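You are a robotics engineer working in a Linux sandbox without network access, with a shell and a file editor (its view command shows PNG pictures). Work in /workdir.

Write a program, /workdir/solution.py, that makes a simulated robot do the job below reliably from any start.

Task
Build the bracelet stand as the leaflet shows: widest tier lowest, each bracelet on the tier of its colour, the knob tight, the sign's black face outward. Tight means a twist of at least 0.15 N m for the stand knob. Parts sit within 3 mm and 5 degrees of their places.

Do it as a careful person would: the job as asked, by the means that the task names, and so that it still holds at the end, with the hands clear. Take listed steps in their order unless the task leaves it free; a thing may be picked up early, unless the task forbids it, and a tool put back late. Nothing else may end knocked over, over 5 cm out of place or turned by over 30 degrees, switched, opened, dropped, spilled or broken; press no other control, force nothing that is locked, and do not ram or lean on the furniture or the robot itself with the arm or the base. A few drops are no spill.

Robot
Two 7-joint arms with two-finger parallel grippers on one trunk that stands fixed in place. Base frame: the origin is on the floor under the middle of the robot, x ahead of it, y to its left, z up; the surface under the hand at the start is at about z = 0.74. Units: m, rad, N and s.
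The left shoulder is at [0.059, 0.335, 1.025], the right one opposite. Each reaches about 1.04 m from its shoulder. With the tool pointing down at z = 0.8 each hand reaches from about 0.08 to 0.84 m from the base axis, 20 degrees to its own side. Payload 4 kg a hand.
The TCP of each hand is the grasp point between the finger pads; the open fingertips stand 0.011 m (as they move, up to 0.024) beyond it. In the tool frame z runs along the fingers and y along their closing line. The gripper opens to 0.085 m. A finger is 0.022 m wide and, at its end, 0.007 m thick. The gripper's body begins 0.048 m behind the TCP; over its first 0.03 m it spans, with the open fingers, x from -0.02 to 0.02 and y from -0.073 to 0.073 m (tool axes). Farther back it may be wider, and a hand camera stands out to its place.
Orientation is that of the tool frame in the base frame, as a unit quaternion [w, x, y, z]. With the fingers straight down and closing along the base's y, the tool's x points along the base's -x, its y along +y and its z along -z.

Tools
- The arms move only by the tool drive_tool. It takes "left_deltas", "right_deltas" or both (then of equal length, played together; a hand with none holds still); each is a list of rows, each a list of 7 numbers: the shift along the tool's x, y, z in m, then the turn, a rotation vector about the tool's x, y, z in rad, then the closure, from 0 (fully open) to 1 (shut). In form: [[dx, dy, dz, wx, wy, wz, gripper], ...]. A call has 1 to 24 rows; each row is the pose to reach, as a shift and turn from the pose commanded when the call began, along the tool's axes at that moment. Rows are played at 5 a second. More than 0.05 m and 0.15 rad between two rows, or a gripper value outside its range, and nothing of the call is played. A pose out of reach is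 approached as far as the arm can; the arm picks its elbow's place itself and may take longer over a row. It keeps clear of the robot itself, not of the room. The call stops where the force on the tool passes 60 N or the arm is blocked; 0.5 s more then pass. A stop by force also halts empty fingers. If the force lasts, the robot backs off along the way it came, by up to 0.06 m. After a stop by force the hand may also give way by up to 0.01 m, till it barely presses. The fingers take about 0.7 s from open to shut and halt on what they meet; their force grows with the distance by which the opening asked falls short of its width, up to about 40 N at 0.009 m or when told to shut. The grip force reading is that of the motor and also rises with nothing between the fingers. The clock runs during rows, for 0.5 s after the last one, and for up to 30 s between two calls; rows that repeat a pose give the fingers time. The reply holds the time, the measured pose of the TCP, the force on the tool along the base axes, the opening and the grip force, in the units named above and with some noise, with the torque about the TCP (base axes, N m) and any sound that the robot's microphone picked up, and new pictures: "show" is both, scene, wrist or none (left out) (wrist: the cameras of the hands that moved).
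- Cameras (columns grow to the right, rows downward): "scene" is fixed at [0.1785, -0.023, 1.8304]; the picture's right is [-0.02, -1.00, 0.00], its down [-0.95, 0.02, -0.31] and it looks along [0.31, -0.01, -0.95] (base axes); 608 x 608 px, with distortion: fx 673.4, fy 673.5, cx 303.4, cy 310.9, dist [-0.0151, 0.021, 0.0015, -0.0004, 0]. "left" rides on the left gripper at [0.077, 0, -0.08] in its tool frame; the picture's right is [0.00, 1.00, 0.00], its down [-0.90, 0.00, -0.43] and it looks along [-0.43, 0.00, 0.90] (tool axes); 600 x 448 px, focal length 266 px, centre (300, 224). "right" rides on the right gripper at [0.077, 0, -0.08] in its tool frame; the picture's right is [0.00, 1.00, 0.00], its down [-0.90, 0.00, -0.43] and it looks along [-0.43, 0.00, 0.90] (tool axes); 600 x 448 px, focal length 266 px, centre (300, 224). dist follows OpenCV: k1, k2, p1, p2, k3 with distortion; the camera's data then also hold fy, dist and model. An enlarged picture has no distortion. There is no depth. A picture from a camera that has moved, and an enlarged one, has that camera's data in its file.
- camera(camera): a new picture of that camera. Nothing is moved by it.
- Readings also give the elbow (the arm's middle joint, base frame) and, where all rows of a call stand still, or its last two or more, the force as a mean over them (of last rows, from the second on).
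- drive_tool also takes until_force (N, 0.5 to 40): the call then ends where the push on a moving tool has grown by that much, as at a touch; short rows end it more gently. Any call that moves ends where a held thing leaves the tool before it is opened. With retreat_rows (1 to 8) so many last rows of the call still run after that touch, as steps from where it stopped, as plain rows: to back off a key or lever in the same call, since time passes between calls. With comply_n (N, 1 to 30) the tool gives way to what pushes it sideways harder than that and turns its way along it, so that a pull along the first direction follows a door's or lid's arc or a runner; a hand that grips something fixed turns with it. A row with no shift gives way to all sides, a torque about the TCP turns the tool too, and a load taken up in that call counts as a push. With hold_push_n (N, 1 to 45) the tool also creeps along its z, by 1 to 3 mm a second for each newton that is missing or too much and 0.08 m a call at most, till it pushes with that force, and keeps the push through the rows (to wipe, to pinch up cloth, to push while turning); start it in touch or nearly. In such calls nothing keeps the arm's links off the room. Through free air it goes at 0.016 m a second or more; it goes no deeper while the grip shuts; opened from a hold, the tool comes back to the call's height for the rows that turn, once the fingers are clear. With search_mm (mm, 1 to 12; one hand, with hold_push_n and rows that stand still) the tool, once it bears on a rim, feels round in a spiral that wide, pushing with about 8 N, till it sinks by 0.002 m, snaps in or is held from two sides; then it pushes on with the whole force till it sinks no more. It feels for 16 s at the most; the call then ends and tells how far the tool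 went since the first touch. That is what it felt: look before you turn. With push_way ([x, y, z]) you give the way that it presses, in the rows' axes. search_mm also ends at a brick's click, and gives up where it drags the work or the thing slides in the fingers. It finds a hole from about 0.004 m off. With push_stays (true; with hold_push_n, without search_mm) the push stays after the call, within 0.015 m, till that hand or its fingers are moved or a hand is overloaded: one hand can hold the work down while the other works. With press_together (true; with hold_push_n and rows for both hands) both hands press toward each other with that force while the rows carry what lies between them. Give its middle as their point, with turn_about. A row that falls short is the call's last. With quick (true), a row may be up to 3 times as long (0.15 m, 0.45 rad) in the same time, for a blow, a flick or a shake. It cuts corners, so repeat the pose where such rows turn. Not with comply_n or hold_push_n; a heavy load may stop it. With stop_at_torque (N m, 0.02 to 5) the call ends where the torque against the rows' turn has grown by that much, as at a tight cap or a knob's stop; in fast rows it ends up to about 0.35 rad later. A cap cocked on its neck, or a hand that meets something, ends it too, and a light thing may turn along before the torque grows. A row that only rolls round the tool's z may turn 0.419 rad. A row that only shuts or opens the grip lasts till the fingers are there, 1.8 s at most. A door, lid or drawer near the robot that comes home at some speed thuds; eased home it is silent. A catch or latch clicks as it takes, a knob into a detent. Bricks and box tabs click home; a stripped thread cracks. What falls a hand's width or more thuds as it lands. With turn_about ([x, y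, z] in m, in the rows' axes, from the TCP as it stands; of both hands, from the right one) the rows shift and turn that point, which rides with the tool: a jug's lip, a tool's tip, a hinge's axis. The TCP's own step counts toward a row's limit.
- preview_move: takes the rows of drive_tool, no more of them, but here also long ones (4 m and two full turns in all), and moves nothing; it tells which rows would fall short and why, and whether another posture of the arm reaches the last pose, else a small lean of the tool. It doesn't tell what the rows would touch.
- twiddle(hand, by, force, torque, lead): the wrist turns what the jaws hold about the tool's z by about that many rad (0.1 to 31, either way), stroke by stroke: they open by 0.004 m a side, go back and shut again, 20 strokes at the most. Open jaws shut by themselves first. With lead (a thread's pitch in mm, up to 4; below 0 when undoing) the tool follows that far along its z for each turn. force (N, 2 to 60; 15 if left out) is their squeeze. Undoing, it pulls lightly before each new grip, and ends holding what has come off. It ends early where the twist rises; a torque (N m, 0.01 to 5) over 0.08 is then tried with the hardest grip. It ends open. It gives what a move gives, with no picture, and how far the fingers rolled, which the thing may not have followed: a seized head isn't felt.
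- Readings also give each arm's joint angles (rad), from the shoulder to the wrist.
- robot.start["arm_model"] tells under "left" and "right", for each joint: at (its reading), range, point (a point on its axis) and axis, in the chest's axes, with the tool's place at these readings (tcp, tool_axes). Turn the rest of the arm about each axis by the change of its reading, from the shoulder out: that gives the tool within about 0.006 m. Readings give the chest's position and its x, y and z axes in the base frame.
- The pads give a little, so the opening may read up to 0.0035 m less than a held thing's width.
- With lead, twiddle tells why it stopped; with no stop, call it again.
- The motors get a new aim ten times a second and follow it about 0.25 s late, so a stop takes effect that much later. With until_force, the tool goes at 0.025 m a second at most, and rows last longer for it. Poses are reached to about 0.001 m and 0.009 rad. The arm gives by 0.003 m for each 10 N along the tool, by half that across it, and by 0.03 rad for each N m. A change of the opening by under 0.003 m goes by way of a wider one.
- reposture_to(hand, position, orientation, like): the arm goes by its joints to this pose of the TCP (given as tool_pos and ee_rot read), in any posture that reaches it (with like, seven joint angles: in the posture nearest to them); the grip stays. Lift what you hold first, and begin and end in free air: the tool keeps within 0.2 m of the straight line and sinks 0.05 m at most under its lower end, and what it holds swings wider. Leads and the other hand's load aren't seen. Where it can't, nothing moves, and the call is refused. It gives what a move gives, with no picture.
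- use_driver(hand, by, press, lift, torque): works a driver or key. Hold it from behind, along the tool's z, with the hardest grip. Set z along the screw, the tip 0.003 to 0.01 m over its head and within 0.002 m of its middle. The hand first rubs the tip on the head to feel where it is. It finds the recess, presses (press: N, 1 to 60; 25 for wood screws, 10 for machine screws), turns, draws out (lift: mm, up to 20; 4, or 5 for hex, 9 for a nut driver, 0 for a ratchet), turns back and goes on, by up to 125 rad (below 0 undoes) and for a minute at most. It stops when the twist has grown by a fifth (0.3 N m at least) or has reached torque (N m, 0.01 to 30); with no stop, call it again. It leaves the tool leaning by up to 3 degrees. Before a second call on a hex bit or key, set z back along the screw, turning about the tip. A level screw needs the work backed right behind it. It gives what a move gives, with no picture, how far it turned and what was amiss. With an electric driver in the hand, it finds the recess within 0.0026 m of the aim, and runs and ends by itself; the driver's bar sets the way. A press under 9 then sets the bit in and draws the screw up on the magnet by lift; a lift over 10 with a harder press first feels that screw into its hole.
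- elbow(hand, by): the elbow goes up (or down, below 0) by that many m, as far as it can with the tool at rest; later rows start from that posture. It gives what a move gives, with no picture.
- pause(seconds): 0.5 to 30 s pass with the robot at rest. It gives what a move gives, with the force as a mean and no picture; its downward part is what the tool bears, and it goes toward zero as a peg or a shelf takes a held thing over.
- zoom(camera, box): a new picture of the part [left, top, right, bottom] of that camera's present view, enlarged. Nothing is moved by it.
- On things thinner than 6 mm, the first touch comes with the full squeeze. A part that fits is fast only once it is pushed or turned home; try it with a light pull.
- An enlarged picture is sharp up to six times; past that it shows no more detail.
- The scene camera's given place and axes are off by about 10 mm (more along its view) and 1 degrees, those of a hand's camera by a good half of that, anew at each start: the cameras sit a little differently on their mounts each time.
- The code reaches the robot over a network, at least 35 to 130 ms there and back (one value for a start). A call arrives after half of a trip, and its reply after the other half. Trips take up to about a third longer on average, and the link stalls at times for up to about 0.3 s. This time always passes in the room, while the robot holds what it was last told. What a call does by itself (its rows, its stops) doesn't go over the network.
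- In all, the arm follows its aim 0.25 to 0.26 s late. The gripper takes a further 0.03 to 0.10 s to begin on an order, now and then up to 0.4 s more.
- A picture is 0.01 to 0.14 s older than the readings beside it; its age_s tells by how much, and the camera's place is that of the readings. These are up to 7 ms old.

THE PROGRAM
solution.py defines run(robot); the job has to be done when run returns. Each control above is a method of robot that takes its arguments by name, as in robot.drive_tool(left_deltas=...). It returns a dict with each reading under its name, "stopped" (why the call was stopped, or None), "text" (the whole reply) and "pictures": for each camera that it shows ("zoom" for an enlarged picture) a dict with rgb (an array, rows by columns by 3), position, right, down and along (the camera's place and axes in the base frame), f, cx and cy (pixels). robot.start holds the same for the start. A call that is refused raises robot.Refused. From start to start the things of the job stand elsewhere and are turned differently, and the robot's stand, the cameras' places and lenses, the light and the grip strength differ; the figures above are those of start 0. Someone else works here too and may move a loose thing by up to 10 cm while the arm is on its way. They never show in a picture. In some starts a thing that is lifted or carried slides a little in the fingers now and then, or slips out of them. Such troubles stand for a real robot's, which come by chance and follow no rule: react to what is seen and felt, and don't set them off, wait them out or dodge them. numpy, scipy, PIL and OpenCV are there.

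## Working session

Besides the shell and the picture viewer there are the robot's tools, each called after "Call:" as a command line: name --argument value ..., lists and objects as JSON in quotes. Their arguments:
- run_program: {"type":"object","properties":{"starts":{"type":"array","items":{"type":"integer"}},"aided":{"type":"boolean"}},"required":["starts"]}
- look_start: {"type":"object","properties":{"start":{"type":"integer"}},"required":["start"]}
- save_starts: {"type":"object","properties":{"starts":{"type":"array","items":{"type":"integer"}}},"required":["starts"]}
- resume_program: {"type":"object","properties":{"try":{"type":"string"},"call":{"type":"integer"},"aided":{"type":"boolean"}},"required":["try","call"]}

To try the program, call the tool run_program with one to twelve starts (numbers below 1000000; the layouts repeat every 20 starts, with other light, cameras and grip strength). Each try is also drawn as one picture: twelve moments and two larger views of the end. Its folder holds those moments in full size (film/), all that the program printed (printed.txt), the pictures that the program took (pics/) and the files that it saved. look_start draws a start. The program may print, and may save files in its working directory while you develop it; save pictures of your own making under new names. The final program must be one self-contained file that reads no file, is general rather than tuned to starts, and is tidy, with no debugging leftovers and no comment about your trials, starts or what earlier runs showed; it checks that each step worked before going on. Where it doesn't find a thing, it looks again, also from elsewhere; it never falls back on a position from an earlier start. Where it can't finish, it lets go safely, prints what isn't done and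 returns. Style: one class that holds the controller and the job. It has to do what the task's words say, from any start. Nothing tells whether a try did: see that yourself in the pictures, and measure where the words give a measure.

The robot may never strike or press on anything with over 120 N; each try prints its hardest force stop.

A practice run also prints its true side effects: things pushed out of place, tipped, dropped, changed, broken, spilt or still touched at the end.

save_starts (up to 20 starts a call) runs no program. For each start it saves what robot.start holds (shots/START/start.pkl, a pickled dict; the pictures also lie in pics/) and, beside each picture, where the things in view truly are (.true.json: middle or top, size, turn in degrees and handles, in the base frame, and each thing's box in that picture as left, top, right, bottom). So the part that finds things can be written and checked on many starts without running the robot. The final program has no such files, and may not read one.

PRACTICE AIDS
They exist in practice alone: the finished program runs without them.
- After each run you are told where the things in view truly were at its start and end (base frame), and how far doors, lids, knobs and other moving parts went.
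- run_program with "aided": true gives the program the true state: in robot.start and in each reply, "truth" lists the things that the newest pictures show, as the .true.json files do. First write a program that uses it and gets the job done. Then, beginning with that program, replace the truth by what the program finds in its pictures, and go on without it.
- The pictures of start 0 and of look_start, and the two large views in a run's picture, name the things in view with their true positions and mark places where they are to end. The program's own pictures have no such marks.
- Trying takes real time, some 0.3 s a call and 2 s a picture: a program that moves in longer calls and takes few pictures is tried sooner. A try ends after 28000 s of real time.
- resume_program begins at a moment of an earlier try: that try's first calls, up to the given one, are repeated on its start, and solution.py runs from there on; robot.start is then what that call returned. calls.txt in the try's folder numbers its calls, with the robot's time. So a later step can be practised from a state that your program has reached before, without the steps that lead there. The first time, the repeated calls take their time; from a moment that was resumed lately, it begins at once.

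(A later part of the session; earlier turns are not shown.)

Call:
run_program --starts '[220,221,222,223,225,227,228,229,230,231,233,234]' --aided true

```text
start 220: the program ran to its end; ended at 97 s after 37 calls; force stops 0; side effects: none; picture: runs/021_start220/film.png
truly, at the start (base frame, m): stand base middle [0.456, -0.063, 0.757], turned -90.0 degrees; purple tier middle [0.427, 0.258, 0.761], turned -149.0 degrees; purple sample bracelet middle [0.59, -0.344, 0.749], turned 104.0 degrees; teal tier middle [0.523, -0.196, 0.761], turned -87.0 degrees; teal sample bracelet middle [0.409, 0.106, 0.749], turned -145.0 degrees; yellow tier middle [0.548, 0.1, 0.761], turned -74.0 degrees; yellow sample bracelet middle [0.399, -0.197, 0.749], turned 77.0 degrees; pink tier middle [0.392, -0.352, 0.761], turned -80.0 degrees; pink sample bracelet middle [0.677, 0.139, 0.749], turned -132.0 degrees; white tier middle [0.75, 0.271, 0.771], turned 135.0 degrees; white sample bracelet middle [0.808, -0.344, 0.749], turned 17.0 degrees; top disc middle [0.654, -0.228, 0.749], turned 97.0 degrees; size sign middle [0.658, 0.025, 0.77], turned -90.0 degrees; stand knob middle [0.606, -0.078, 0.75], turned 65.0 degrees; red buckle socket middle [0.621, -0.523, 0.746], turned -175.0 degrees
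truly, at the end (base frame, m): stand base middle [0.456, -0.063, 0.757], turned -90.0 degrees; purple tier middle [0.427, 0.258, 0.761], turned -149.0 degrees; purple sample bracelet middle [0.59, -0.344, 0.749], turned 104.0 degrees; teal tier middle [0.523, -0.196, 0.761], turned -87.0 degrees; teal sample bracelet middle [0.409, 0.106, 0.749], turned -145.0 degrees; yellow tier middle [0.548, 0.1, 0.761], turned -74.0 degrees; yellow sample bracelet middle [0.399, -0.197, 0.749], turned 77.0 degrees; pink tier middle [0.392, -0.352, 0.761], turned -80.0 degrees; pink sample bracelet middle [0.677, 0.139, 0.749], turned -132.0 degrees; white sample bracelet middle [0.808, -0.344, 0.749], turned 17.0 degrees; top disc middle [0.654, -0.228, 0.749], turned 97.0 degrees; size sign middle [0.658, 0.025, 0.77], turned -90.0 degrees; stand knob middle [0.606, -0.078, 0.75], turned 65.0 degrees
right camera: no hand can get at it
right camera: no hand can get at it
right camera: no hand can get at it
right camera: no hand can get at it
Traceback (most recent call last):
  File "solution.py", line 1934, in run
    try: experiment(b)
         ~~~~~~~~~~^^^
  File "solution.py", line 1955, in experiment
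    b.prepare(); b.survey(); rng=np.random.default_rng(int(abs(b.base.pose[0,3]*1e4+b.base.pose[1,3]*1e3)))
    ~~~~~~~~~^^
  File "solution.py", line 1797, in prepare
    self.calibrate_scene([tier for hand in HANDS for tier in self.retried(f"{hand} camera", self.calibrate, hand)])
                                                             ~~~~~~~~~~~~^^^^^^^^^^^^^^^^^^^^^^^^^^^^^^^^^^^^^^^^
  File "solution.py", line 1794, in retried
    raise RuntimeError(f"gave up on the {name}")
RuntimeError: gave up on the right camera

start 221: the program ran to its end; ended at 316 s after 130 calls; force stops 0; side effects: none; picture: runs/021_start221/film.png
truly, at the start (base frame, m): stand base middle [0.454, 0.007, 0.757], turned -94.0 degrees; purple tier middle [0.358, 0.346, 0.761], turned 90.0 degrees; purple sample bracelet middle [0.481, -0.275, 0.749], turned 123.0 degrees; teal tier middle [0.461, -0.138, 0.761], turned -77.0 degrees; teal sample bracelet middle [0.326, 0.178, 0.749], turned -16.0 degrees; yellow tier middle [0.486, 0.167, 0.761], turned 154.0 degrees; yellow sample bracelet middle [0.272, -0.018, 0.749], turned 170.0 degrees; pink tier middle [0.347, -0.298, 0.761], turned -104.0 degrees; pink sample bracelet middle [0.531, 0.301, 0.749], turned 115.0 degrees; white tier middle [0.642, 0.3, 0.771], turned -92.0 degrees; white sample bracelet middle [0.618, -0.226, 0.749], turned 18.0 degrees; top disc middle [0.631, -0.092, 0.749], turned -122.0 degrees; size sign middle [0.608, 0.075, 0.77], turned -90.0 degrees; stand knob middle [0.619, 0.213, 0.75], turned -159.0 degrees; bracelet stand leaflet middle [0.818, -0.062, 0.873], turned -95.0 degrees
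truly, at the end (base frame, m): stand base middle [0.454, 0.007, 0.757], turned -94.0 degrees; purple tier middle [0.358, 0.346, 0.761], turned 90.0 degrees; purple sample bracelet middle [0.481, -0.275, 0.749], turned 123.0 degrees; teal tier middle [0.461, -0.138, 0.761], turned -77.0 degrees; teal sample bracelet middle [0.326, 0.178, 0.749], turned -16.0 degrees; yellow tier middle [0.445, 0.214, 0.761], turned 153.0 degrees; yellow sample bracelet middle [0.272, -0.018, 0.749], turned 170.0 degrees; pink tier middle [0.347, -0.298, 0.761], turned -104.0 degrees; pink sample bracelet middle [0.531, 0.301, 0.749], turned 115.0 degrees; white tier middle [0.642, 0.3, 0.771], turned -92.0 degrees; white sample bracelet middle [0.618, -0.226, 0.749], turned 18.0 degrees; top disc middle [0.631, -0.092, 0.749], turned -122.0 degrees; size sign middle [0.553, 0.117, 0.766], turned -92.0 degrees; stand knob middle [0.619, 0.213, 0.75], turned -159.0 degrees; red buckle socket middle [0.571, -0.473, 0.746], turned -175.0 degrees
left camera: its views of the tiers disagree
left camera: reposture_to was refused (it found no way there; nothing moved)
Traceback (most recent call last):
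  File "solution.py", line 1934, in run
    try: experiment(b)
         ~~~~~~~~~~^^^
  File "solution.py", line 1968, in experiment
    if t['centre'][2]>0.7: b.retried(part.name,b.mount_part,part)
                           ~~~~~~~~~^^^^^^^^^^^^^^^^^^^^^^^^^^^^^
  File "solution.py", line 1791, in retried
    return step(*arguments)
  File "solution.py", line 1909, in mount_part
    pickle.dump(dict(calls=DEV.calls, vars={k: v for k, v in vars(self).items() if k != 'robot'}, start=self.robot.start), open('state_%d.pkl' % DEV.calls, 'wb')) if DEV_STATES else None
    ~~~~~~~~~~~^^^^^^^^^^^^^^^^^^^^^^^^^^^^^^^^^^^^^^^^^^^^^^^^^^^^^^^^^^^^^^^^^^^^^^^^^^^^^^^^^^^^^^^^^^^^^^^^^^^^^^^^^^^^^^^^^^^^^^^^^^^^^^^^^^^^^^^^^^^^^^^^^^^
AttributeError: Can't get local object 'experiment.<locals>.handle'

start 222: the program ran to its end; ended at 203 s after 78 calls; force stops 0; side effects: none; picture: runs/021_start222/film.png
truly, at the start (base frame, m): stand base middle [0.435, 0.057, 0.757], turned -96.0 degrees; purple tier middle [0.287, 0.358, 0.761], turned -107.0 degrees; purple sample bracelet middle [0.396, -0.227, 0.749], turned 118.0 degrees; teal tier middle [0.454, -0.082, 0.761], turned -86.0 degrees; teal sample bracelet middle [0.304, 0.208, 0.749], turned 126.0 degrees; yellow tier middle [0.443, 0.246, 0.761], turned 1.0 degrees; yellow sample bracelet middle [0.255, -0.043, 0.749], turned 16.0 degrees; pink tier middle [0.225, -0.196, 0.761], turned -158.0 degrees; pink sample bracelet middle [0.454, 0.375, 0.749], turned 151.0 degrees; white tier middle [0.556, 0.256, 0.771], turned 174.0 degrees; white sample bracelet middle [0.52, -0.251, 0.749], turned -158.0 degrees; top disc middle [0.583, -0.054, 0.749], turned 100.0 degrees; size sign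 middle [0.558, 0.125, 0.77], turned -90.0 degrees; stand knob middle [0.272, 0.044, 0.75], turned 35.0 degrees; bracelet stand leaflet middle [0.789, 0.11, 0.873], turned -80.0 degrees; red buckle socket middle [0.521, -0.423, 0.746], turned -175.0 degrees
truly, at the end (base frame, m): stand base middle [0.435, 0.057, 0.757], turned -96.0 degrees; purple tier middle [0.287, 0.358, 0.761], turned -107.0 degrees; purple sample bracelet middle [0.396, -0.227, 0.749], turned 118.0 degrees; teal tier middle [0.454, -0.082, 0.761], turned -86.0 degrees; teal sample bracelet middle [0.304, 0.208, 0.749], turned 126.0 degrees; yellow tier middle [0.443, 0.246, 0.761], turned 1.0 degrees; yellow sample bracelet middle [0.255, -0.043, 0.749], turned 16.0 degrees; pink tier middle [0.225, -0.196, 0.761], turned -158.0 degrees; pink sample bracelet middle [0.454, 0.375, 0.749], turned 151.0 degrees; white tier middle [0.556, 0.256, 0.771], turned 174.0 degrees; white sample bracelet middle [0.52, -0.251, 0.749], turned -158.0 degrees; top disc middle [0.584, -0.056, 0.749], turned 98.0 degrees; size sign middle [0.56, 0.0, 0.746], turned -84.0 degrees; stand knob middle [0.272, 0.044, 0.75], turned 35.0 degrees; red buckle socket middle [0.521, -0.423, 0.746], turned -175.0 degrees; cuff loom bed middle [0.554, -0.7, 0.761], turned -90.0 degrees
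Traceback (most recent call last):
  File "solution.py", line 1934, in run
    try: experiment(b)
         ~~~~~~~~~~^^^
  File "solution.py", line 1968, in experiment
    if t['centre'][2]>0.7: b.retried(part.name,b.mount_part,part)
                           ~~~~~~~~~^^^^^^^^^^^^^^^^^^^^^^^^^^^^^
  File "solution.py", line 1791, in retried
    return step(*arguments)
  File "solution.py", line 1909, in mount_part
    pickle.dump(dict(calls=DEV.calls, vars={k: v for k, v in vars(self).items() if k != 'robot'}, start=self.robot.start), open('state_%d.pkl' % DEV.calls, 'wb')) if DEV_STATES else None
    ~~~~~~~~~~~^^^^^^^^^^^^^^^^^^^^^^^^^^^^^^^^^^^^^^^^^^^^^^^^^^^^^^^^^^^^^^^^^^^^^^^^^^^^^^^^^^^^^^^^^^^^^^^^^^^^^^^^^^^^^^^^^^^^^^^^^^^^^^^^^^^^^^^^^^^^^^^^^^^
AttributeError: Can't get local object 'experiment.<locals>.handle'

start 223: the program ran to its end; ended at 195 s after 78 calls; force stops 0; side effects: none; picture: runs/021_start223/film.png
truly, at the start (base frame, m): stand base middle [0.53, -0.089, 0.757], turned -96.0 degrees; purple tier middle [0.493, 0.211, 0.761], turned 40.0 degrees; purple sample bracelet middle [0.536, -0.401, 0.749], turned 69.0 degrees; teal tier middle [0.538, -0.261, 0.761], turned -84.0 degrees; teal sample bracelet middle [0.346, -0.044, 0.749], turned 3.0 degrees; yellow tier middle [0.516, 0.062, 0.761], turned 100.0 degrees; yellow sample bracelet middle [0.392, -0.287, 0.749], turned -134.0 degrees; pink tier middle [0.379, -0.465, 0.761], turned 86.0 degrees; pink sample bracelet middle [0.34, 0.102, 0.749], turned 159.0 degrees; white tier middle [0.67, 0.153, 0.771], turned 54.0 degrees; white sample bracelet middle [0.76, -0.451, 0.749], turned 10.0 degrees; top disc middle [0.668, -0.271, 0.749],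 turned 92.0 degrees; size sign middle [0.658, -0.025, 0.77], turned -90.0 degrees; stand knob middle [0.379, -0.133, 0.75], turned -40.0 degrees; red buckle socket middle [0.621, -0.573, 0.746], turned -175.0 degrees
truly, at the end (base frame, m): stand base middle [0.53, -0.089, 0.757], turned -96.0 degrees; purple tier middle [0.493, 0.211, 0.761], turned 40.0 degrees; purple sample bracelet middle [0.536, -0.401, 0.749], turned 69.0 degrees; teal tier middle [0.538, -0.261, 0.761], turned -84.0 degrees; teal sample bracelet middle [0.346, -0.044, 0.749], turned 3.0 degrees; yellow tier middle [0.516, 0.062, 0.761], turned 100.0 degrees; yellow sample bracelet middle [0.392, -0.287, 0.749], turned -134.0 degrees; pink tier middle [0.379, -0.465, 0.761], turned 86.0 degrees; pink sample bracelet middle [0.34, 0.102, 0.749], turned 159.0 degrees; white tier middle [0.67, 0.153, 0.771], turned 54.0 degrees; white sample bracelet middle [0.76, -0.451, 0.749], turned 10.0 degrees; top disc middle [0.668, -0.271, 0.749], turned 92.0 degrees; size sign middle [0.685, -0.024, 0.752], turned -90.0 degrees; stand knob middle [0.379, -0.133, 0.75], turned -40.0 degrees
Traceback (most recent call last):
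  File "solution.py", line 1934, in run
    try: experiment(b)
         ~~~~~~~~~~^^^
  File "solution.py", line 1968, in experiment
    if t['centre'][2]>0.7: b.retried(part.name,b.mount_part,part)
                           ~~~~~~~~~^^^^^^^^^^^^^^^^^^^^^^^^^^^^^
  File "solution.py", line 1791, in retried
    return step(*arguments)
  File "solution.py", line 1909, in mount_part
    pickle.dump(dict(calls=DEV.calls, vars={k: v for k, v in vars(self).items() if k != 'robot'}, start=self.robot.start), open('state_%d.pkl' % DEV.calls, 'wb')) if DEV_STATES else None
    ~~~~~~~~~~~^^^^^^^^^^^^^^^^^^^^^^^^^^^^^^^^^^^^^^^^^^^^^^^^^^^^^^^^^^^^^^^^^^^^^^^^^^^^^^^^^^^^^^^^^^^^^^^^^^^^^^^^^^^^^^^^^^^^^^^^^^^^^^^^^^^^^^^^^^^^^^^^^^^
AttributeError: Can't get local object 'experiment.<locals>.handle'

start 225: the program ran to its end; ended at 196 s after 77 calls; force stops 0; side effects: none; picture: runs/021_start225/film.png
truly, at the start (base frame, m): stand base middle [0.494, -0.05, 0.757], turned -90.0 degrees; purple tier middle [0.402, 0.214, 0.761], turned -126.0 degrees; purple sample bracelet middle [0.522, -0.323, 0.749], turned 132.0 degrees; teal tier middle [0.541, -0.193, 0.761], turned -81.0 degrees; teal sample bracelet middle [0.36, 0.065, 0.749], turned -89.0 degrees; yellow tier middle [0.571, 0.102, 0.761], turned 51.0 degrees; yellow sample bracelet middle [0.361, -0.197, 0.749], turned -176.0 degrees; pink tier middle [0.378, -0.333, 0.761], turned 32.0 degrees; pink sample bracelet middle [0.537, 0.236, 0.749], turned 89.0 degrees; white tier middle [0.651, 0.268, 0.771], turned -47.0 degrees; white sample bracelet middle [0.661, -0.28, 0.749], turned -88.0 degrees; top disc middle [0.666, -0.169, 0.749], turned 104.0 degrees; size sign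 middle [0.658, 0.025, 0.77], turned -90.0 degrees; stand knob middle [0.703, -0.059, 0.75], turned 74.0 degrees; red buckle socket middle [0.621, -0.523, 0.746], turned -175.0 degrees; thumb nut middle [0.713, -0.53, 0.747], turned -90.0 degrees
truly, at the end (base frame, m): stand base middle [0.494, -0.05, 0.757], turned -90.0 degrees; purple tier middle [0.402, 0.214, 0.761], turned -126.0 degrees; purple sample bracelet middle [0.522, -0.323, 0.749], turned 132.0 degrees; teal tier middle [0.541, -0.193, 0.761], turned -81.0 degrees; teal sample bracelet middle [0.36, 0.065, 0.749], turned -89.0 degrees; yellow tier middle [0.571, 0.102, 0.761], turned 51.0 degrees; yellow sample bracelet middle [0.361, -0.197, 0.749], turned -176.0 degrees; pink tier middle [0.378, -0.333, 0.761], turned 32.0 degrees; pink sample bracelet middle [0.537, 0.236, 0.749], turned 89.0 degrees; white tier middle [0.651, 0.268, 0.771], turned -47.0 degrees; white sample bracelet middle [0.661, -0.28, 0.749], turned -88.0 degrees; top disc middle [0.666, -0.169, 0.749], turned 104.0 degrees; size sign middle [0.585, -0.07, 0.766], turned -88.0 degrees; stand knob middle [0.703, -0.059, 0.75], turned 74.0 degrees
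Traceback (most recent call last):
  File "solution.py", line 1934, in run
    try: experiment(b)
         ~~~~~~~~~~^^^
  File "solution.py", line 1968, in experiment
    if t['centre'][2]>0.7: b.retried(part.name,b.mount_part,part)
                           ~~~~~~~~~^^^^^^^^^^^^^^^^^^^^^^^^^^^^^
  File "solution.py", line 1791, in retried
    return step(*arguments)
  File "solution.py", line 1909, in mount_part
    pickle.dump(dict(calls=DEV.calls, vars={k: v for k, v in vars(self).items() if k != 'robot'}, start=self.robot.start), open('state_%d.pkl' % DEV.calls, 'wb')) if DEV_STATES else None
    ~~~~~~~~~~~^^^^^^^^^^^^^^^^^^^^^^^^^^^^^^^^^^^^^^^^^^^^^^^^^^^^^^^^^^^^^^^^^^^^^^^^^^^^^^^^^^^^^^^^^^^^^^^^^^^^^^^^^^^^^^^^^^^^^^^^^^^^^^^^^^^^^^^^^^^^^^^^^^^
AttributeError: Can't get local object 'experiment.<locals>.handle'

start 227: the program ran to its end; ended at 335 s after 133 calls; force stops 0; side effects: none; picture: runs/021_start227/film.png
truly, at the start (base frame, m): stand base middle [0.394, -0.1, 0.757], turned -90.0 degrees; purple tier middle [0.352, 0.186, 0.761], turned 104.0 degrees; purple sample bracelet middle [0.427, -0.402, 0.749], turned 72.0 degrees; teal tier middle [0.458, -0.238, 0.761], turned -94.0 degrees; teal sample bracelet middle [0.225, -0.105, 0.749], turned -13.0 degrees; yellow tier middle [0.443, 0.038, 0.761], turned 109.0 degrees; yellow sample bracelet middle [0.324, -0.235, 0.749], turned -155.0 degrees; pink tier middle [0.277, -0.436, 0.761], turned 173.0 degrees; pink sample bracelet middle [0.309, 0.031, 0.749], turned -7.0 degrees; white tier middle [0.546, 0.21, 0.771], turned -125.0 degrees; white sample bracelet middle [0.61, -0.393, 0.749], turned -118.0 degrees; top disc middle [0.597, -0.258,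 0.749], turned 92.0 degrees; size sign middle [0.558, -0.025, 0.77], turned -90.0 degrees; stand knob middle [0.533, -0.13, 0.75], turned 8.0 degrees; bracelet stand leaflet middle [0.79, -0.091, 0.873], turned -102.0 degrees; red buckle socket middle [0.521, -0.573, 0.746], turned -175.0 degrees
truly, at the end (base frame, m): stand base middle [0.394, -0.1, 0.757], turned -90.0 degrees; purple tier middle [0.352, 0.186, 0.761], turned 104.0 degrees; purple sample bracelet middle [0.427, -0.402, 0.749], turned 72.0 degrees; teal tier middle [0.458, -0.238, 0.761], turned -94.0 degrees; teal sample bracelet middle [0.225, -0.105, 0.749], turned -13.0 degrees; yellow tier middle [0.443, 0.038, 0.761], turned 109.0 degrees; yellow sample bracelet middle [0.324, -0.235, 0.749], turned -155.0 degrees; pink tier middle [0.277, -0.436, 0.761], turned 173.0 degrees; pink sample bracelet middle [0.309, 0.031, 0.749], turned -7.0 degrees; white tier middle [0.546, 0.21, 0.771], turned -125.0 degrees; white sample bracelet middle [0.61, -0.393, 0.749], turned -118.0 degrees; top disc middle [0.597, -0.258, 0.749], turned 92.0 degrees; size sign middle [0.518, 0.005, 0.749], turned -90.0 degrees; stand knob middle [0.533, -0.13, 0.75], turned 8.0 degrees; red buckle socket middle [0.521, -0.573, 0.746], turned -175.0 degrees
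left camera: reposture_to was refused (it found no way there; nothing moved)
right camera: it saw too few tiers
Traceback (most recent call last):
  File "solution.py", line 1934, in run
    try: experiment(b)
         ~~~~~~~~~~^^^
  File "solution.py", line 1968, in experiment
    if t['centre'][2]>0.7: b.retried(part.name,b.mount_part,part)
                           ~~~~~~~~~^^^^^^^^^^^^^^^^^^^^^^^^^^^^^
  File "solution.py", line 1791, in retried
    return step(*arguments)
  File "solution.py", line 1909, in mount_part
    pickle.dump(dict(calls=DEV.calls, vars={k: v for k, v in vars(self).items() if k != 'robot'}, start=self.robot.start), open('state_%d.pkl' % DEV.calls, 'wb')) if DEV_STATES else None
    ~~~~~~~~~~~^^^^^^^^^^^^^^^^^^^^^^^^^^^^^^^^^^^^^^^^^^^^^^^^^^^^^^^^^^^^^^^^^^^^^^^^^^^^^^^^^^^^^^^^^^^^^^^^^^^^^^^^^^^^^^^^^^^^^^^^^^^^^^^^^^^^^^^^^^^^^^^^^^^
AttributeError: Can't get local object 'experiment.<locals>.handle'

start 228: the program ran to its end; ended at 256 s after 103 calls; force stops 0; side effects: none; picture: runs/021_start228/film.png
truly, at the start (base frame, m): stand base middle [0.444, -0.05, 0.757], turned -90.0 degrees; purple tier middle [0.431, 0.151, 0.761], turned 68.0 degrees; purple sample bracelet middle [0.494, -0.389, 0.749], turned -162.0 degrees; teal tier middle [0.476, -0.249, 0.761], turned -103.0 degrees; teal sample bracelet middle [0.296, -0.02, 0.749], turned -76.0 degrees; yellow tier middle [0.722, 0.274, 0.761], turned -108.0 degrees; yellow sample bracelet middle [0.329, -0.213, 0.749], turned 82.0 degrees; pink tier middle [0.336, -0.349, 0.761], turned 88.0 degrees; pink sample bracelet middle [0.595, 0.321, 0.749], turned 168.0 degrees; white tier middle [0.576, 0.203, 0.771], turned -173.0 degrees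; white sample bracelet middle [0.645, -0.293, 0.749], turned 56.0 degrees; top disc middle [0.645, -0.141, 0.749], turned -3.0 degrees; size sign middle [0.608, 0.025, 0.77], turned -90.0 degrees; stand knob middle [0.561, -0.079, 0.75], turned 111.0 degrees; red buckle socket middle [0.571, -0.523, 0.746], turned -175.0 degrees; thumb nut middle [0.663, -0.53, 0.747], turned -90.0 degrees
truly, at the end (base frame, m): stand base middle [0.444, -0.05, 0.757], turned -90.0 degrees; purple tier middle [0.431, 0.151, 0.761], turned 68.0 degrees; purple sample bracelet middle [0.494, -0.389, 0.749], turned -162.0 degrees; teal tier middle [0.53, -0.274, 0.761], turned -105.0 degrees; teal sample bracelet middle [0.296, -0.02, 0.749], turned -76.0 degrees; yellow tier middle [0.722, 0.274, 0.761], turned -108.0 degrees; yellow sample bracelet middle [0.329, -0.213, 0.749], turned 82.0 degrees; pink tier middle [0.336, -0.349, 0.761], turned 88.0 degrees; pink sample bracelet middle [0.595, 0.321, 0.749], turned 168.0 degrees; white tier middle [0.576, 0.203, 0.771], turned -173.0 degrees; white sample bracelet middle [0.645, -0.293, 0.749], turned 56.0 degrees; top disc middle [0.645, -0.141, 0.749], turned -3.0 degrees; size sign middle [0.55, 0.041, 0.766], turned -93.0 degrees; stand knob middle [0.561, -0.079, 0.75], turned 111.0 degrees; red buckle socket middle [0.571, -0.523, 0.746], turned -175.0 degrees
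right camera: its views of the tiers disagree
Traceback (most recent call last):
  File "solution.py", line 1934, in run
    try: experiment(b)
         ~~~~~~~~~~^^^
  File "solution.py", line 1968, in experiment
    if t['centre'][2]>0.7: b.retried(part.name,b.mount_part,part)
                           ~~~~~~~~~^^^^^^^^^^^^^^^^^^^^^^^^^^^^^
  File "solution.py", line 1791, in retried
    return step(*arguments)
  File "solution.py", line 1909, in mount_part
    pickle.dump(dict(calls=DEV.calls, vars={k: v for k, v in vars(self).items() if k != 'robot'}, start=self.robot.start), open('state_%d.pkl' % DEV.calls, 'wb')) if DEV_STATES else None
    ~~~~~~~~~~~^^^^^^^^^^^^^^^^^^^^^^^^^^^^^^^^^^^^^^^^^^^^^^^^^^^^^^^^^^^^^^^^^^^^^^^^^^^^^^^^^^^^^^^^^^^^^^^^^^^^^^^^^^^^^^^^^^^^^^^^^^^^^^^^^^^^^^^^^^^^^^^^^^^
AttributeError: Can't get local object 'experiment.<locals>.handle'

start 229: the program ran to its end; ended at 208 s after 78 calls; force stops 0; side effects: none; picture: runs/021_start229/film.png
truly, at the start (base frame, m): stand base middle [0.394, -0.15, 0.757], turned -90.0 degrees; purple tier middle [0.306, 0.225, 0.761], turned 147.0 degrees; purple sample bracelet middle [0.47, -0.521, 0.749], turned -120.0 degrees; teal tier middle [0.436, -0.303, 0.761], turned -148.0 degrees; teal sample bracelet middle [0.273, 0.037, 0.749], turned -45.0 degrees; yellow tier middle [0.452, 0.006, 0.761], turned 0.0 degrees; yellow sample bracelet middle [0.282, -0.288, 0.749], turned -96.0 degrees; pink tier middle [0.321, -0.475, 0.761], turned 116.0 degrees; pink sample bracelet middle [0.464, 0.134, 0.749], turned 71.0 degrees; white tier middle [0.659, 0.145, 0.771], turned 36.0 degrees; white sample bracelet middle [0.607, -0.474, 0.749], turned 22.0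 degrees; top disc middle [0.568, -0.305, 0.749], turned 90.0 degrees; size sign middle [0.558, -0.075, 0.77], turned -90.0 degrees; stand knob middle [0.556, -0.2, 0.75], turned 24.0 degrees; red buckle socket middle [0.521, -0.623, 0.746], turned -175.0 degrees; bracelet stand leaflet middle [0.731, -0.159, 0.873], turned -88.0 degrees
truly, at the end (base frame, m): stand base middle [0.394, -0.15, 0.757], turned -90.0 degrees; purple tier middle [0.306, 0.225, 0.761], turned 147.0 degrees; purple sample bracelet middle [0.47, -0.521, 0.749], turned -120.0 degrees; teal tier middle [0.436, -0.303, 0.761], turned -148.0 degrees; teal sample bracelet middle [0.273, 0.037, 0.749], turned -45.0 degrees; yellow tier middle [0.452, 0.006, 0.761], turned 0.0 degrees; yellow sample bracelet middle [0.282, -0.288, 0.749], turned -96.0 degrees; pink tier middle [0.321, -0.475, 0.761], turned 116.0 degrees; pink sample bracelet middle [0.464, 0.134, 0.749], turned 71.0 degrees; white tier middle [0.659, 0.145, 0.771], turned 36.0 degrees; white sample bracelet middle [0.607, -0.474, 0.749], turned 22.0 degrees; top disc middle [0.568, -0.305, 0.749], turned 90.0 degrees; size sign middle [0.537, 0.079, 0.766], turned 98.0 degrees; stand knob middle [0.556, -0.2, 0.75], turned 24.0 degrees; red buckle socket middle [0.521, -0.623, 0.746], turned -175.0 degrees
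Traceback (most recent call last):
  File "solution.py", line 1934, in run
    try: experiment(b)
         ~~~~~~~~~~^^^
  File "solution.py", line 1968, in experiment
    if t['centre'][2]>0.7: b.retried(part.name,b.mount_part,part)
                           ~~~~~~~~~^^^^^^^^^^^^^^^^^^^^^^^^^^^^^
  File "solution.py", line 1791, in retried
    return step(*arguments)
  File "solution.py", line 1909, in mount_part
    pickle.dump(dict(calls=DEV.calls, vars={k: v for k, v in vars(self).items() if k != 'robot'}, start=self.robot.start), open('state_%d.pkl' % DEV.calls, 'wb')) if DEV_STATES else None
    ~~~~~~~~~~~^^^^^^^^^^^^^^^^^^^^^^^^^^^^^^^^^^^^^^^^^^^^^^^^^^^^^^^^^^^^^^^^^^^^^^^^^^^^^^^^^^^^^^^^^^^^^^^^^^^^^^^^^^^^^^^^^^^^^^^^^^^^^^^^^^^^^^^^^^^^^^^^^^^
AttributeError: Can't get local object 'experiment.<locals>.handle'

start 230: the program ran to its end; ended at 198 s after 78 calls; force stops 0; side effects: none; picture: runs/021_start230/film.png
truly, at the start (base frame, m): stand base middle [0.494, 0.0, 0.757], turned -90.0 degrees; purple tier middle [0.403, 0.302, 0.761], turned 50.0 degrees; purple sample bracelet middle [0.541, -0.289, 0.749], turned 131.0 degrees; teal tier middle [0.526, -0.148, 0.761], turned -91.0 degrees; teal sample bracelet middle [0.422, 0.161, 0.749], turned 89.0 degrees; yellow tier middle [0.553, 0.171, 0.761], turned -86.0 degrees; yellow sample bracelet middle [0.344, -0.171, 0.749], turned -21.0 degrees; pink tier middle [0.39, -0.391, 0.761], turned 93.0 degrees; pink sample bracelet middle [0.554, 0.306, 0.749], turned 53.0 degrees; white tier middle [0.684, 0.251, 0.771], turned 116.0 degrees; white sample bracelet middle [0.678, -0.291, 0.749], turned 118.0 degrees; top disc middle [0.674, -0.089, 0.749],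 turned 67.0 degrees; size sign middle [0.658, 0.075, 0.77], turned -90.0 degrees; stand knob middle [0.359, -0.034, 0.75], turned -5.0 degrees; bracelet stand leaflet middle [0.871, 0.001, 0.873], turned -92.0 degrees
truly, at the end (base frame, m): stand base middle [0.494, 0.0, 0.757], turned -90.0 degrees; purple tier middle [0.403, 0.302, 0.761], turned 50.0 degrees; purple sample bracelet middle [0.541, -0.289, 0.749], turned 131.0 degrees; teal tier middle [0.526, -0.148, 0.761], turned -91.0 degrees; teal sample bracelet middle [0.422, 0.161, 0.749], turned 89.0 degrees; yellow tier middle [0.553, 0.171, 0.761], turned -86.0 degrees; yellow sample bracelet middle [0.344, -0.171, 0.749], turned -21.0 degrees; pink tier middle [0.39, -0.391, 0.761], turned 93.0 degrees; pink sample bracelet middle [0.553, 0.307, 0.749], turned 53.0 degrees; white tier middle [0.684, 0.251, 0.771], turned 116.0 degrees; white sample bracelet middle [0.678, -0.291, 0.749], turned 118.0 degrees; top disc middle [0.674, -0.089, 0.749], turned 67.0 degrees; size sign middle [0.602, 0.247, 0.742], turned 81.0 degrees; stand knob middle [0.359, -0.034, 0.75], turned -5.0 degrees
Traceback (most recent call last):
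  File "solution.py", line 1934, in run
    try: experiment(b)
         ~~~~~~~~~~^^^
  File "solution.py", line 1968, in experiment
    if t['centre'][2]>0.7: b.retried(part.name,b.mount_part,part)
                           ~~~~~~~~~^^^^^^^^^^^^^^^^^^^^^^^^^^^^^
  File "solution.py", line 1791, in retried
    return step(*arguments)
  File "solution.py", line 1909, in mount_part
    pickle.dump(dict(calls=DEV.calls, vars={k: v for k, v in vars(self).items() if k != 'robot'}, start=self.robot.start), open('state_%d.pkl' % DEV.calls, 'wb')) if DEV_STATES else None
    ~~~~~~~~~~~^^^^^^^^^^^^^^^^^^^^^^^^^^^^^^^^^^^^^^^^^^^^^^^^^^^^^^^^^^^^^^^^^^^^^^^^^^^^^^^^^^^^^^^^^^^^^^^^^^^^^^^^^^^^^^^^^^^^^^^^^^^^^^^^^^^^^^^^^^^^^^^^^^^
AttributeError: Can't get local object 'experiment.<locals>.handle'

start 231: the program ran to its end; ended at 221 s after 89 calls; force stops 0; side effects: none; picture: runs/021_start231/film.png
truly, at the start (base frame, m): stand base middle [0.399, -0.109, 0.757], turned -93.0 degrees; purple tier middle [0.273, 0.102, 0.761], turned -148.0 degrees; purple sample bracelet middle [0.44, -0.395, 0.749], turned 129.0 degrees; teal tier middle [0.443, -0.25, 0.761], turned -86.0 degrees; teal sample bracelet middle [0.251, -0.099, 0.749], turned 173.0 degrees; yellow tier middle [0.456, 0.061, 0.761], turned -87.0 degrees; yellow sample bracelet middle [0.296, -0.325, 0.749], turned -12.0 degrees; pink tier middle [0.282, -0.454, 0.761], turned 16.0 degrees; pink sample bracelet middle [0.435, 0.221, 0.749], turned 99.0 degrees; white tier middle [0.648, 0.227, 0.771], turned -87.0 degrees; white sample bracelet middle [0.578, -0.409, 0.749], turned 137.0 degrees; top disc middle [0.586, -0.291, 0.749], turned -91.0 degrees; size sign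 middle [0.558, -0.025, 0.77], turned -90.0 degrees; stand knob middle [0.569, -0.118, 0.75], turned -18.0 degrees; red buckle socket middle [0.521, -0.573, 0.746], turned -175.0 degrees; bracelet stand leaflet middle [0.785, -0.165, 0.873], turned -99.0 degrees
truly, at the end (base frame, m): stand base middle [0.399, -0.109, 0.757], turned -93.0 degrees; purple tier middle [0.273, 0.102, 0.761], turned -148.0 degrees; purple sample bracelet middle [0.44, -0.395, 0.749], turned 129.0 degrees; teal tier middle [0.443, -0.25, 0.761], turned -86.0 degrees; teal sample bracelet middle [0.251, -0.099, 0.749], turned 173.0 degrees; yellow tier middle [0.456, 0.061, 0.761], turned -87.0 degrees; yellow sample bracelet middle [0.296, -0.325, 0.749], turned -12.0 degrees; pink tier middle [0.282, -0.454, 0.761], turned 16.0 degrees; pink sample bracelet middle [0.435, 0.221, 0.749], turned 99.0 degrees; white tier middle [0.648, 0.227, 0.771], turned -87.0 degrees; white sample bracelet middle [0.578, -0.409, 0.749], turned 137.0 degrees; top disc middle [0.586, -0.291, 0.749], turned -91.0 degrees; size sign middle [0.549, 0.018, 0.78], turned -92.0 degrees; stand knob middle [0.569, -0.118, 0.75], turned -18.0 degrees; red buckle socket middle [0.521, -0.573, 0.746], turned -175.0 degrees
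Traceback (most recent call last):
  File "solution.py", line 1934, in run
    try: experiment(b)
         ~~~~~~~~~~^^^
  File "solution.py", line 1968, in experiment
    if t['centre'][2]>0.7: b.retried(part.name,b.mount_part,part)
                           ~~~~~~~~~^^^^^^^^^^^^^^^^^^^^^^^^^^^^^
  File "solution.py", line 1791, in retried
    return step(*arguments)
  File "solution.py", line 1909, in mount_part
    pickle.dump(dict(calls=DEV.calls, vars={k: v for k, v in vars(self).items() if k != 'robot'}, start=self.robot.start), open('state_%d.pkl' % DEV.calls, 'wb')) if DEV_STATES else None
    ~~~~~~~~~~~^^^^^^^^^^^^^^^^^^^^^^^^^^^^^^^^^^^^^^^^^^^^^^^^^^^^^^^^^^^^^^^^^^^^^^^^^^^^^^^^^^^^^^^^^^^^^^^^^^^^^^^^^^^^^^^^^^^^^^^^^^^^^^^^^^^^^^^^^^^^^^^^^^^
AttributeError: Can't get local object 'experiment.<locals>.handle'

start 233: the program ran to its end; ended at 193 s after 78 calls; force stops 0; side effects: none; picture: runs/021_start233/film.png
truly, at the start (base frame, m): stand base middle [0.41, 0.001, 0.757], turned -98.0 degrees; purple tier middle [0.324, 0.283, 0.761], turned 91.0 degrees; purple sample bracelet middle [0.426, -0.272, 0.749], turned 146.0 degrees; teal tier middle [0.443, -0.15, 0.761], turned -86.0 degrees; teal sample bracelet middle [0.249, 0.1, 0.749], turned -166.0 degrees; yellow tier middle [0.445, 0.159, 0.761], turned -97.0 degrees; yellow sample bracelet middle [0.226, -0.11, 0.749], turned 125.0 degrees; pink tier middle [0.279, -0.244, 0.761], turned 23.0 degrees; pink sample bracelet middle [0.458, 0.329, 0.749], turned 96.0 degrees; white tier middle [0.576, 0.236, 0.771], turned -30.0 degrees; white sample bracelet middle [0.66, -0.242, 0.749], turned -162.0 degrees; top disc middle [0.556, -0.131, 0.749],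 turned -5.0 degrees; size sign middle [0.558, 0.075, 0.77], turned -90.0 degrees; stand knob middle [0.276, -0.008, 0.75], turned -27.0 degrees; bracelet stand leaflet middle [0.774, 0.108, 0.873], turned -86.0 degrees; red buckle socket middle [0.521, -0.473, 0.746], turned -175.0 degrees
truly, at the end (base frame, m): stand base middle [0.41, 0.001, 0.757], turned -98.0 degrees; purple tier middle [0.324, 0.283, 0.761], turned 91.0 degrees; purple sample bracelet middle [0.426, -0.272, 0.749], turned 146.0 degrees; teal tier middle [0.443, -0.15, 0.761], turned -86.0 degrees; teal sample bracelet middle [0.249, 0.1, 0.749], turned -166.0 degrees; yellow tier middle [0.445, 0.159, 0.761], turned -97.0 degrees; yellow sample bracelet middle [0.226, -0.11, 0.749], turned 125.0 degrees; pink tier middle [0.279, -0.244, 0.761], turned 23.0 degrees; pink sample bracelet middle [0.458, 0.329, 0.749], turned 96.0 degrees; white tier middle [0.576, 0.236, 0.771], turned -30.0 degrees; white sample bracelet middle [0.66, -0.242, 0.749], turned -162.0 degrees; top disc middle [0.556, -0.131, 0.749], turned -5.0 degrees; size sign middle [0.503, 0.115, 0.748], turned -78.0 degrees; stand knob middle [0.276, -0.008, 0.75], turned -27.0 degrees; red buckle socket middle [0.521, -0.473, 0.746], turned -175.0 degrees; long post middle [0.621, -0.565, 0.77], turned -95.0 degrees
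Traceback (most recent call last):
  File "solution.py", line 1934, in run
    try: experiment(b)
         ~~~~~~~~~~^^^
  File "solution.py", line 1968, in experiment
    if t['centre'][2]>0.7: b.retried(part.name,b.mount_part,part)
                           ~~~~~~~~~^^^^^^^^^^^^^^^^^^^^^^^^^^^^^
  File "solution.py", line 1791, in retried
    return step(*arguments)
  File "solution.py", line 1909, in mount_part
    pickle.dump(dict(calls=DEV.calls, vars={k: v for k, v in vars(self).items() if k != 'robot'}, start=self.robot.start), open('state_%d.pkl' % DEV.calls, 'wb')) if DEV_STATES else None
    ~~~~~~~~~~~^^^^^^^^^^^^^^^^^^^^^^^^^^^^^^^^^^^^^^^^^^^^^^^^^^^^^^^^^^^^^^^^^^^^^^^^^^^^^^^^^^^^^^^^^^^^^^^^^^^^^^^^^^^^^^^^^^^^^^^^^^^^^^^^^^^^^^^^^^^^^^^^^^^
AttributeError: Can't get local object 'experiment.<locals>.handle'

start 234: the program ran to its end; ended at 186 s after 77 calls; force stops 0; side effects: none; picture: runs/021_start234/film.png
truly, at the start (base frame, m): stand base middle [0.508, -0.1, 0.757], turned -94.0 degrees; purple tier middle [0.381, 0.271, 0.761], turned -139.0 degrees; purple sample bracelet middle [0.509, -0.419, 0.749], turned 128.0 degrees; teal tier middle [0.536, -0.249, 0.761], turned -85.0 degrees; teal sample bracelet middle [0.43, 0.069, 0.749], turned 120.0 degrees; yellow tier middle [0.562, 0.042, 0.761], turned -76.0 degrees; yellow sample bracelet middle [0.401, -0.246, 0.749], turned -131.0 degrees; pink tier middle [0.376, -0.387, 0.761], turned -106.0 degrees; pink sample bracelet middle [0.53, 0.231, 0.749], turned 94.0 degrees; white tier middle [0.797, 0.134, 0.771], turned 175.0 degrees; white sample bracelet middle [0.646, -0.428, 0.749], turned -37.0 degrees; top disc middle [0.662, -0.145, 0.749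], turned -105.0 degrees; size sign middle [0.658, -0.025, 0.77], turned -90.0 degrees; stand knob middle [0.38, -0.085, 0.75], turned 115.0 degrees; bracelet stand leaflet middle [0.849, -0.176, 0.873], turned -83.0 degrees; red buckle socket middle [0.621, -0.573, 0.746], turned -175.0 degrees
truly, at the end (base frame, m): stand base middle [0.508, -0.1, 0.757], turned -94.0 degrees; purple tier middle [0.381, 0.271, 0.761], turned -139.0 degrees; purple sample bracelet middle [0.509, -0.419, 0.749], turned 128.0 degrees; teal tier middle [0.536, -0.249, 0.761], turned -85.0 degrees; teal sample bracelet middle [0.43, 0.069, 0.749], turned 120.0 degrees; yellow tier middle [0.562, 0.042, 0.761], turned -76.0 degrees; yellow sample bracelet middle [0.401, -0.246, 0.749], turned -131.0 degrees; pink tier middle [0.376, -0.387, 0.761], turned -106.0 degrees; pink sample bracelet middle [0.53, 0.231, 0.749], turned 94.0 degrees; white tier middle [0.797, 0.134, 0.771], turned 175.0 degrees; white sample bracelet middle [0.646, -0.428, 0.749], turned -37.0 degrees; top disc middle [0.662, -0.145, 0.749], turned -105.0 degrees; size sign middle [0.682, -0.098, 0.752], turned -153.0 degrees; stand knob middle [0.38, -0.085, 0.75], turned 115.0 degrees
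Traceback (most recent call last):
  File "solution.py", line 1934, in run
    try: experiment(b)
         ~~~~~~~~~~^^^
  File "solution.py", line 1968, in experiment
    if t['centre'][2]>0.7: b.retried(part.name,b.mount_part,part)
                           ~~~~~~~~~^^^^^^^^^^^^^^^^^^^^^^^^^^^^^
  File "solution.py", line 1791, in retried
    return step(*arguments)
  File "solution.py", line 1909, in mount_part
    pickle.dump(dict(calls=DEV.calls, vars={k: v for k, v in vars(self).items() if k != 'robot'}, start=self.robot.start), open('state_%d.pkl' % DEV.calls, 'wb')) if DEV_STATES else None
    ~~~~~~~~~~~^^^^^^^^^^^^^^^^^^^^^^^^^^^^^^^^^^^^^^^^^^^^^^^^^^^^^^^^^^^^^^^^^^^^^^^^^^^^^^^^^^^^^^^^^^^^^^^^^^^^^^^^^^^^^^^^^^^^^^^^^^^^^^^^^^^^^^^^^^^^^^^^^^^
AttributeError: Can't get local object 'experiment.<locals>.handle'
```

```bash
cd /workdir && ls && wc -l src/*.py && cat tools/build.sh
```

```text
exp
pics
runs
shots
solution.py
src
src_018
src_019
src_020
src_before_peck
start0
tools
   108 src/10_geometry.py
    98 src/20_shapes.py
   148 src/30_parts.py
   340 src/40_vision.py
   114 src/45_fallen.py
   269 src/50_plan.py
   733 src/60_job.py
   128 src/90_dev.py
  1938 total
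#!/bin/bash
# build.sh [dev]
cd /workdir
python3 - "$1" "$2" <<'P'
import sys,glob
files=sorted(glob.glob('src/[1-7]*.py'))
text='\n\n\n'.join(open(f).read().strip('\n') for f in files)+'\n'
if sys.argv[1]=='dev': text+=open('src/90_dev.py').read()
if sys.argv[2]: text+=open(sys.argv[2]).read()
compile(text,'solution.py','exec'); open('solution.py','w').write(text); print(len(text.split('\n')),'lines')
P
```

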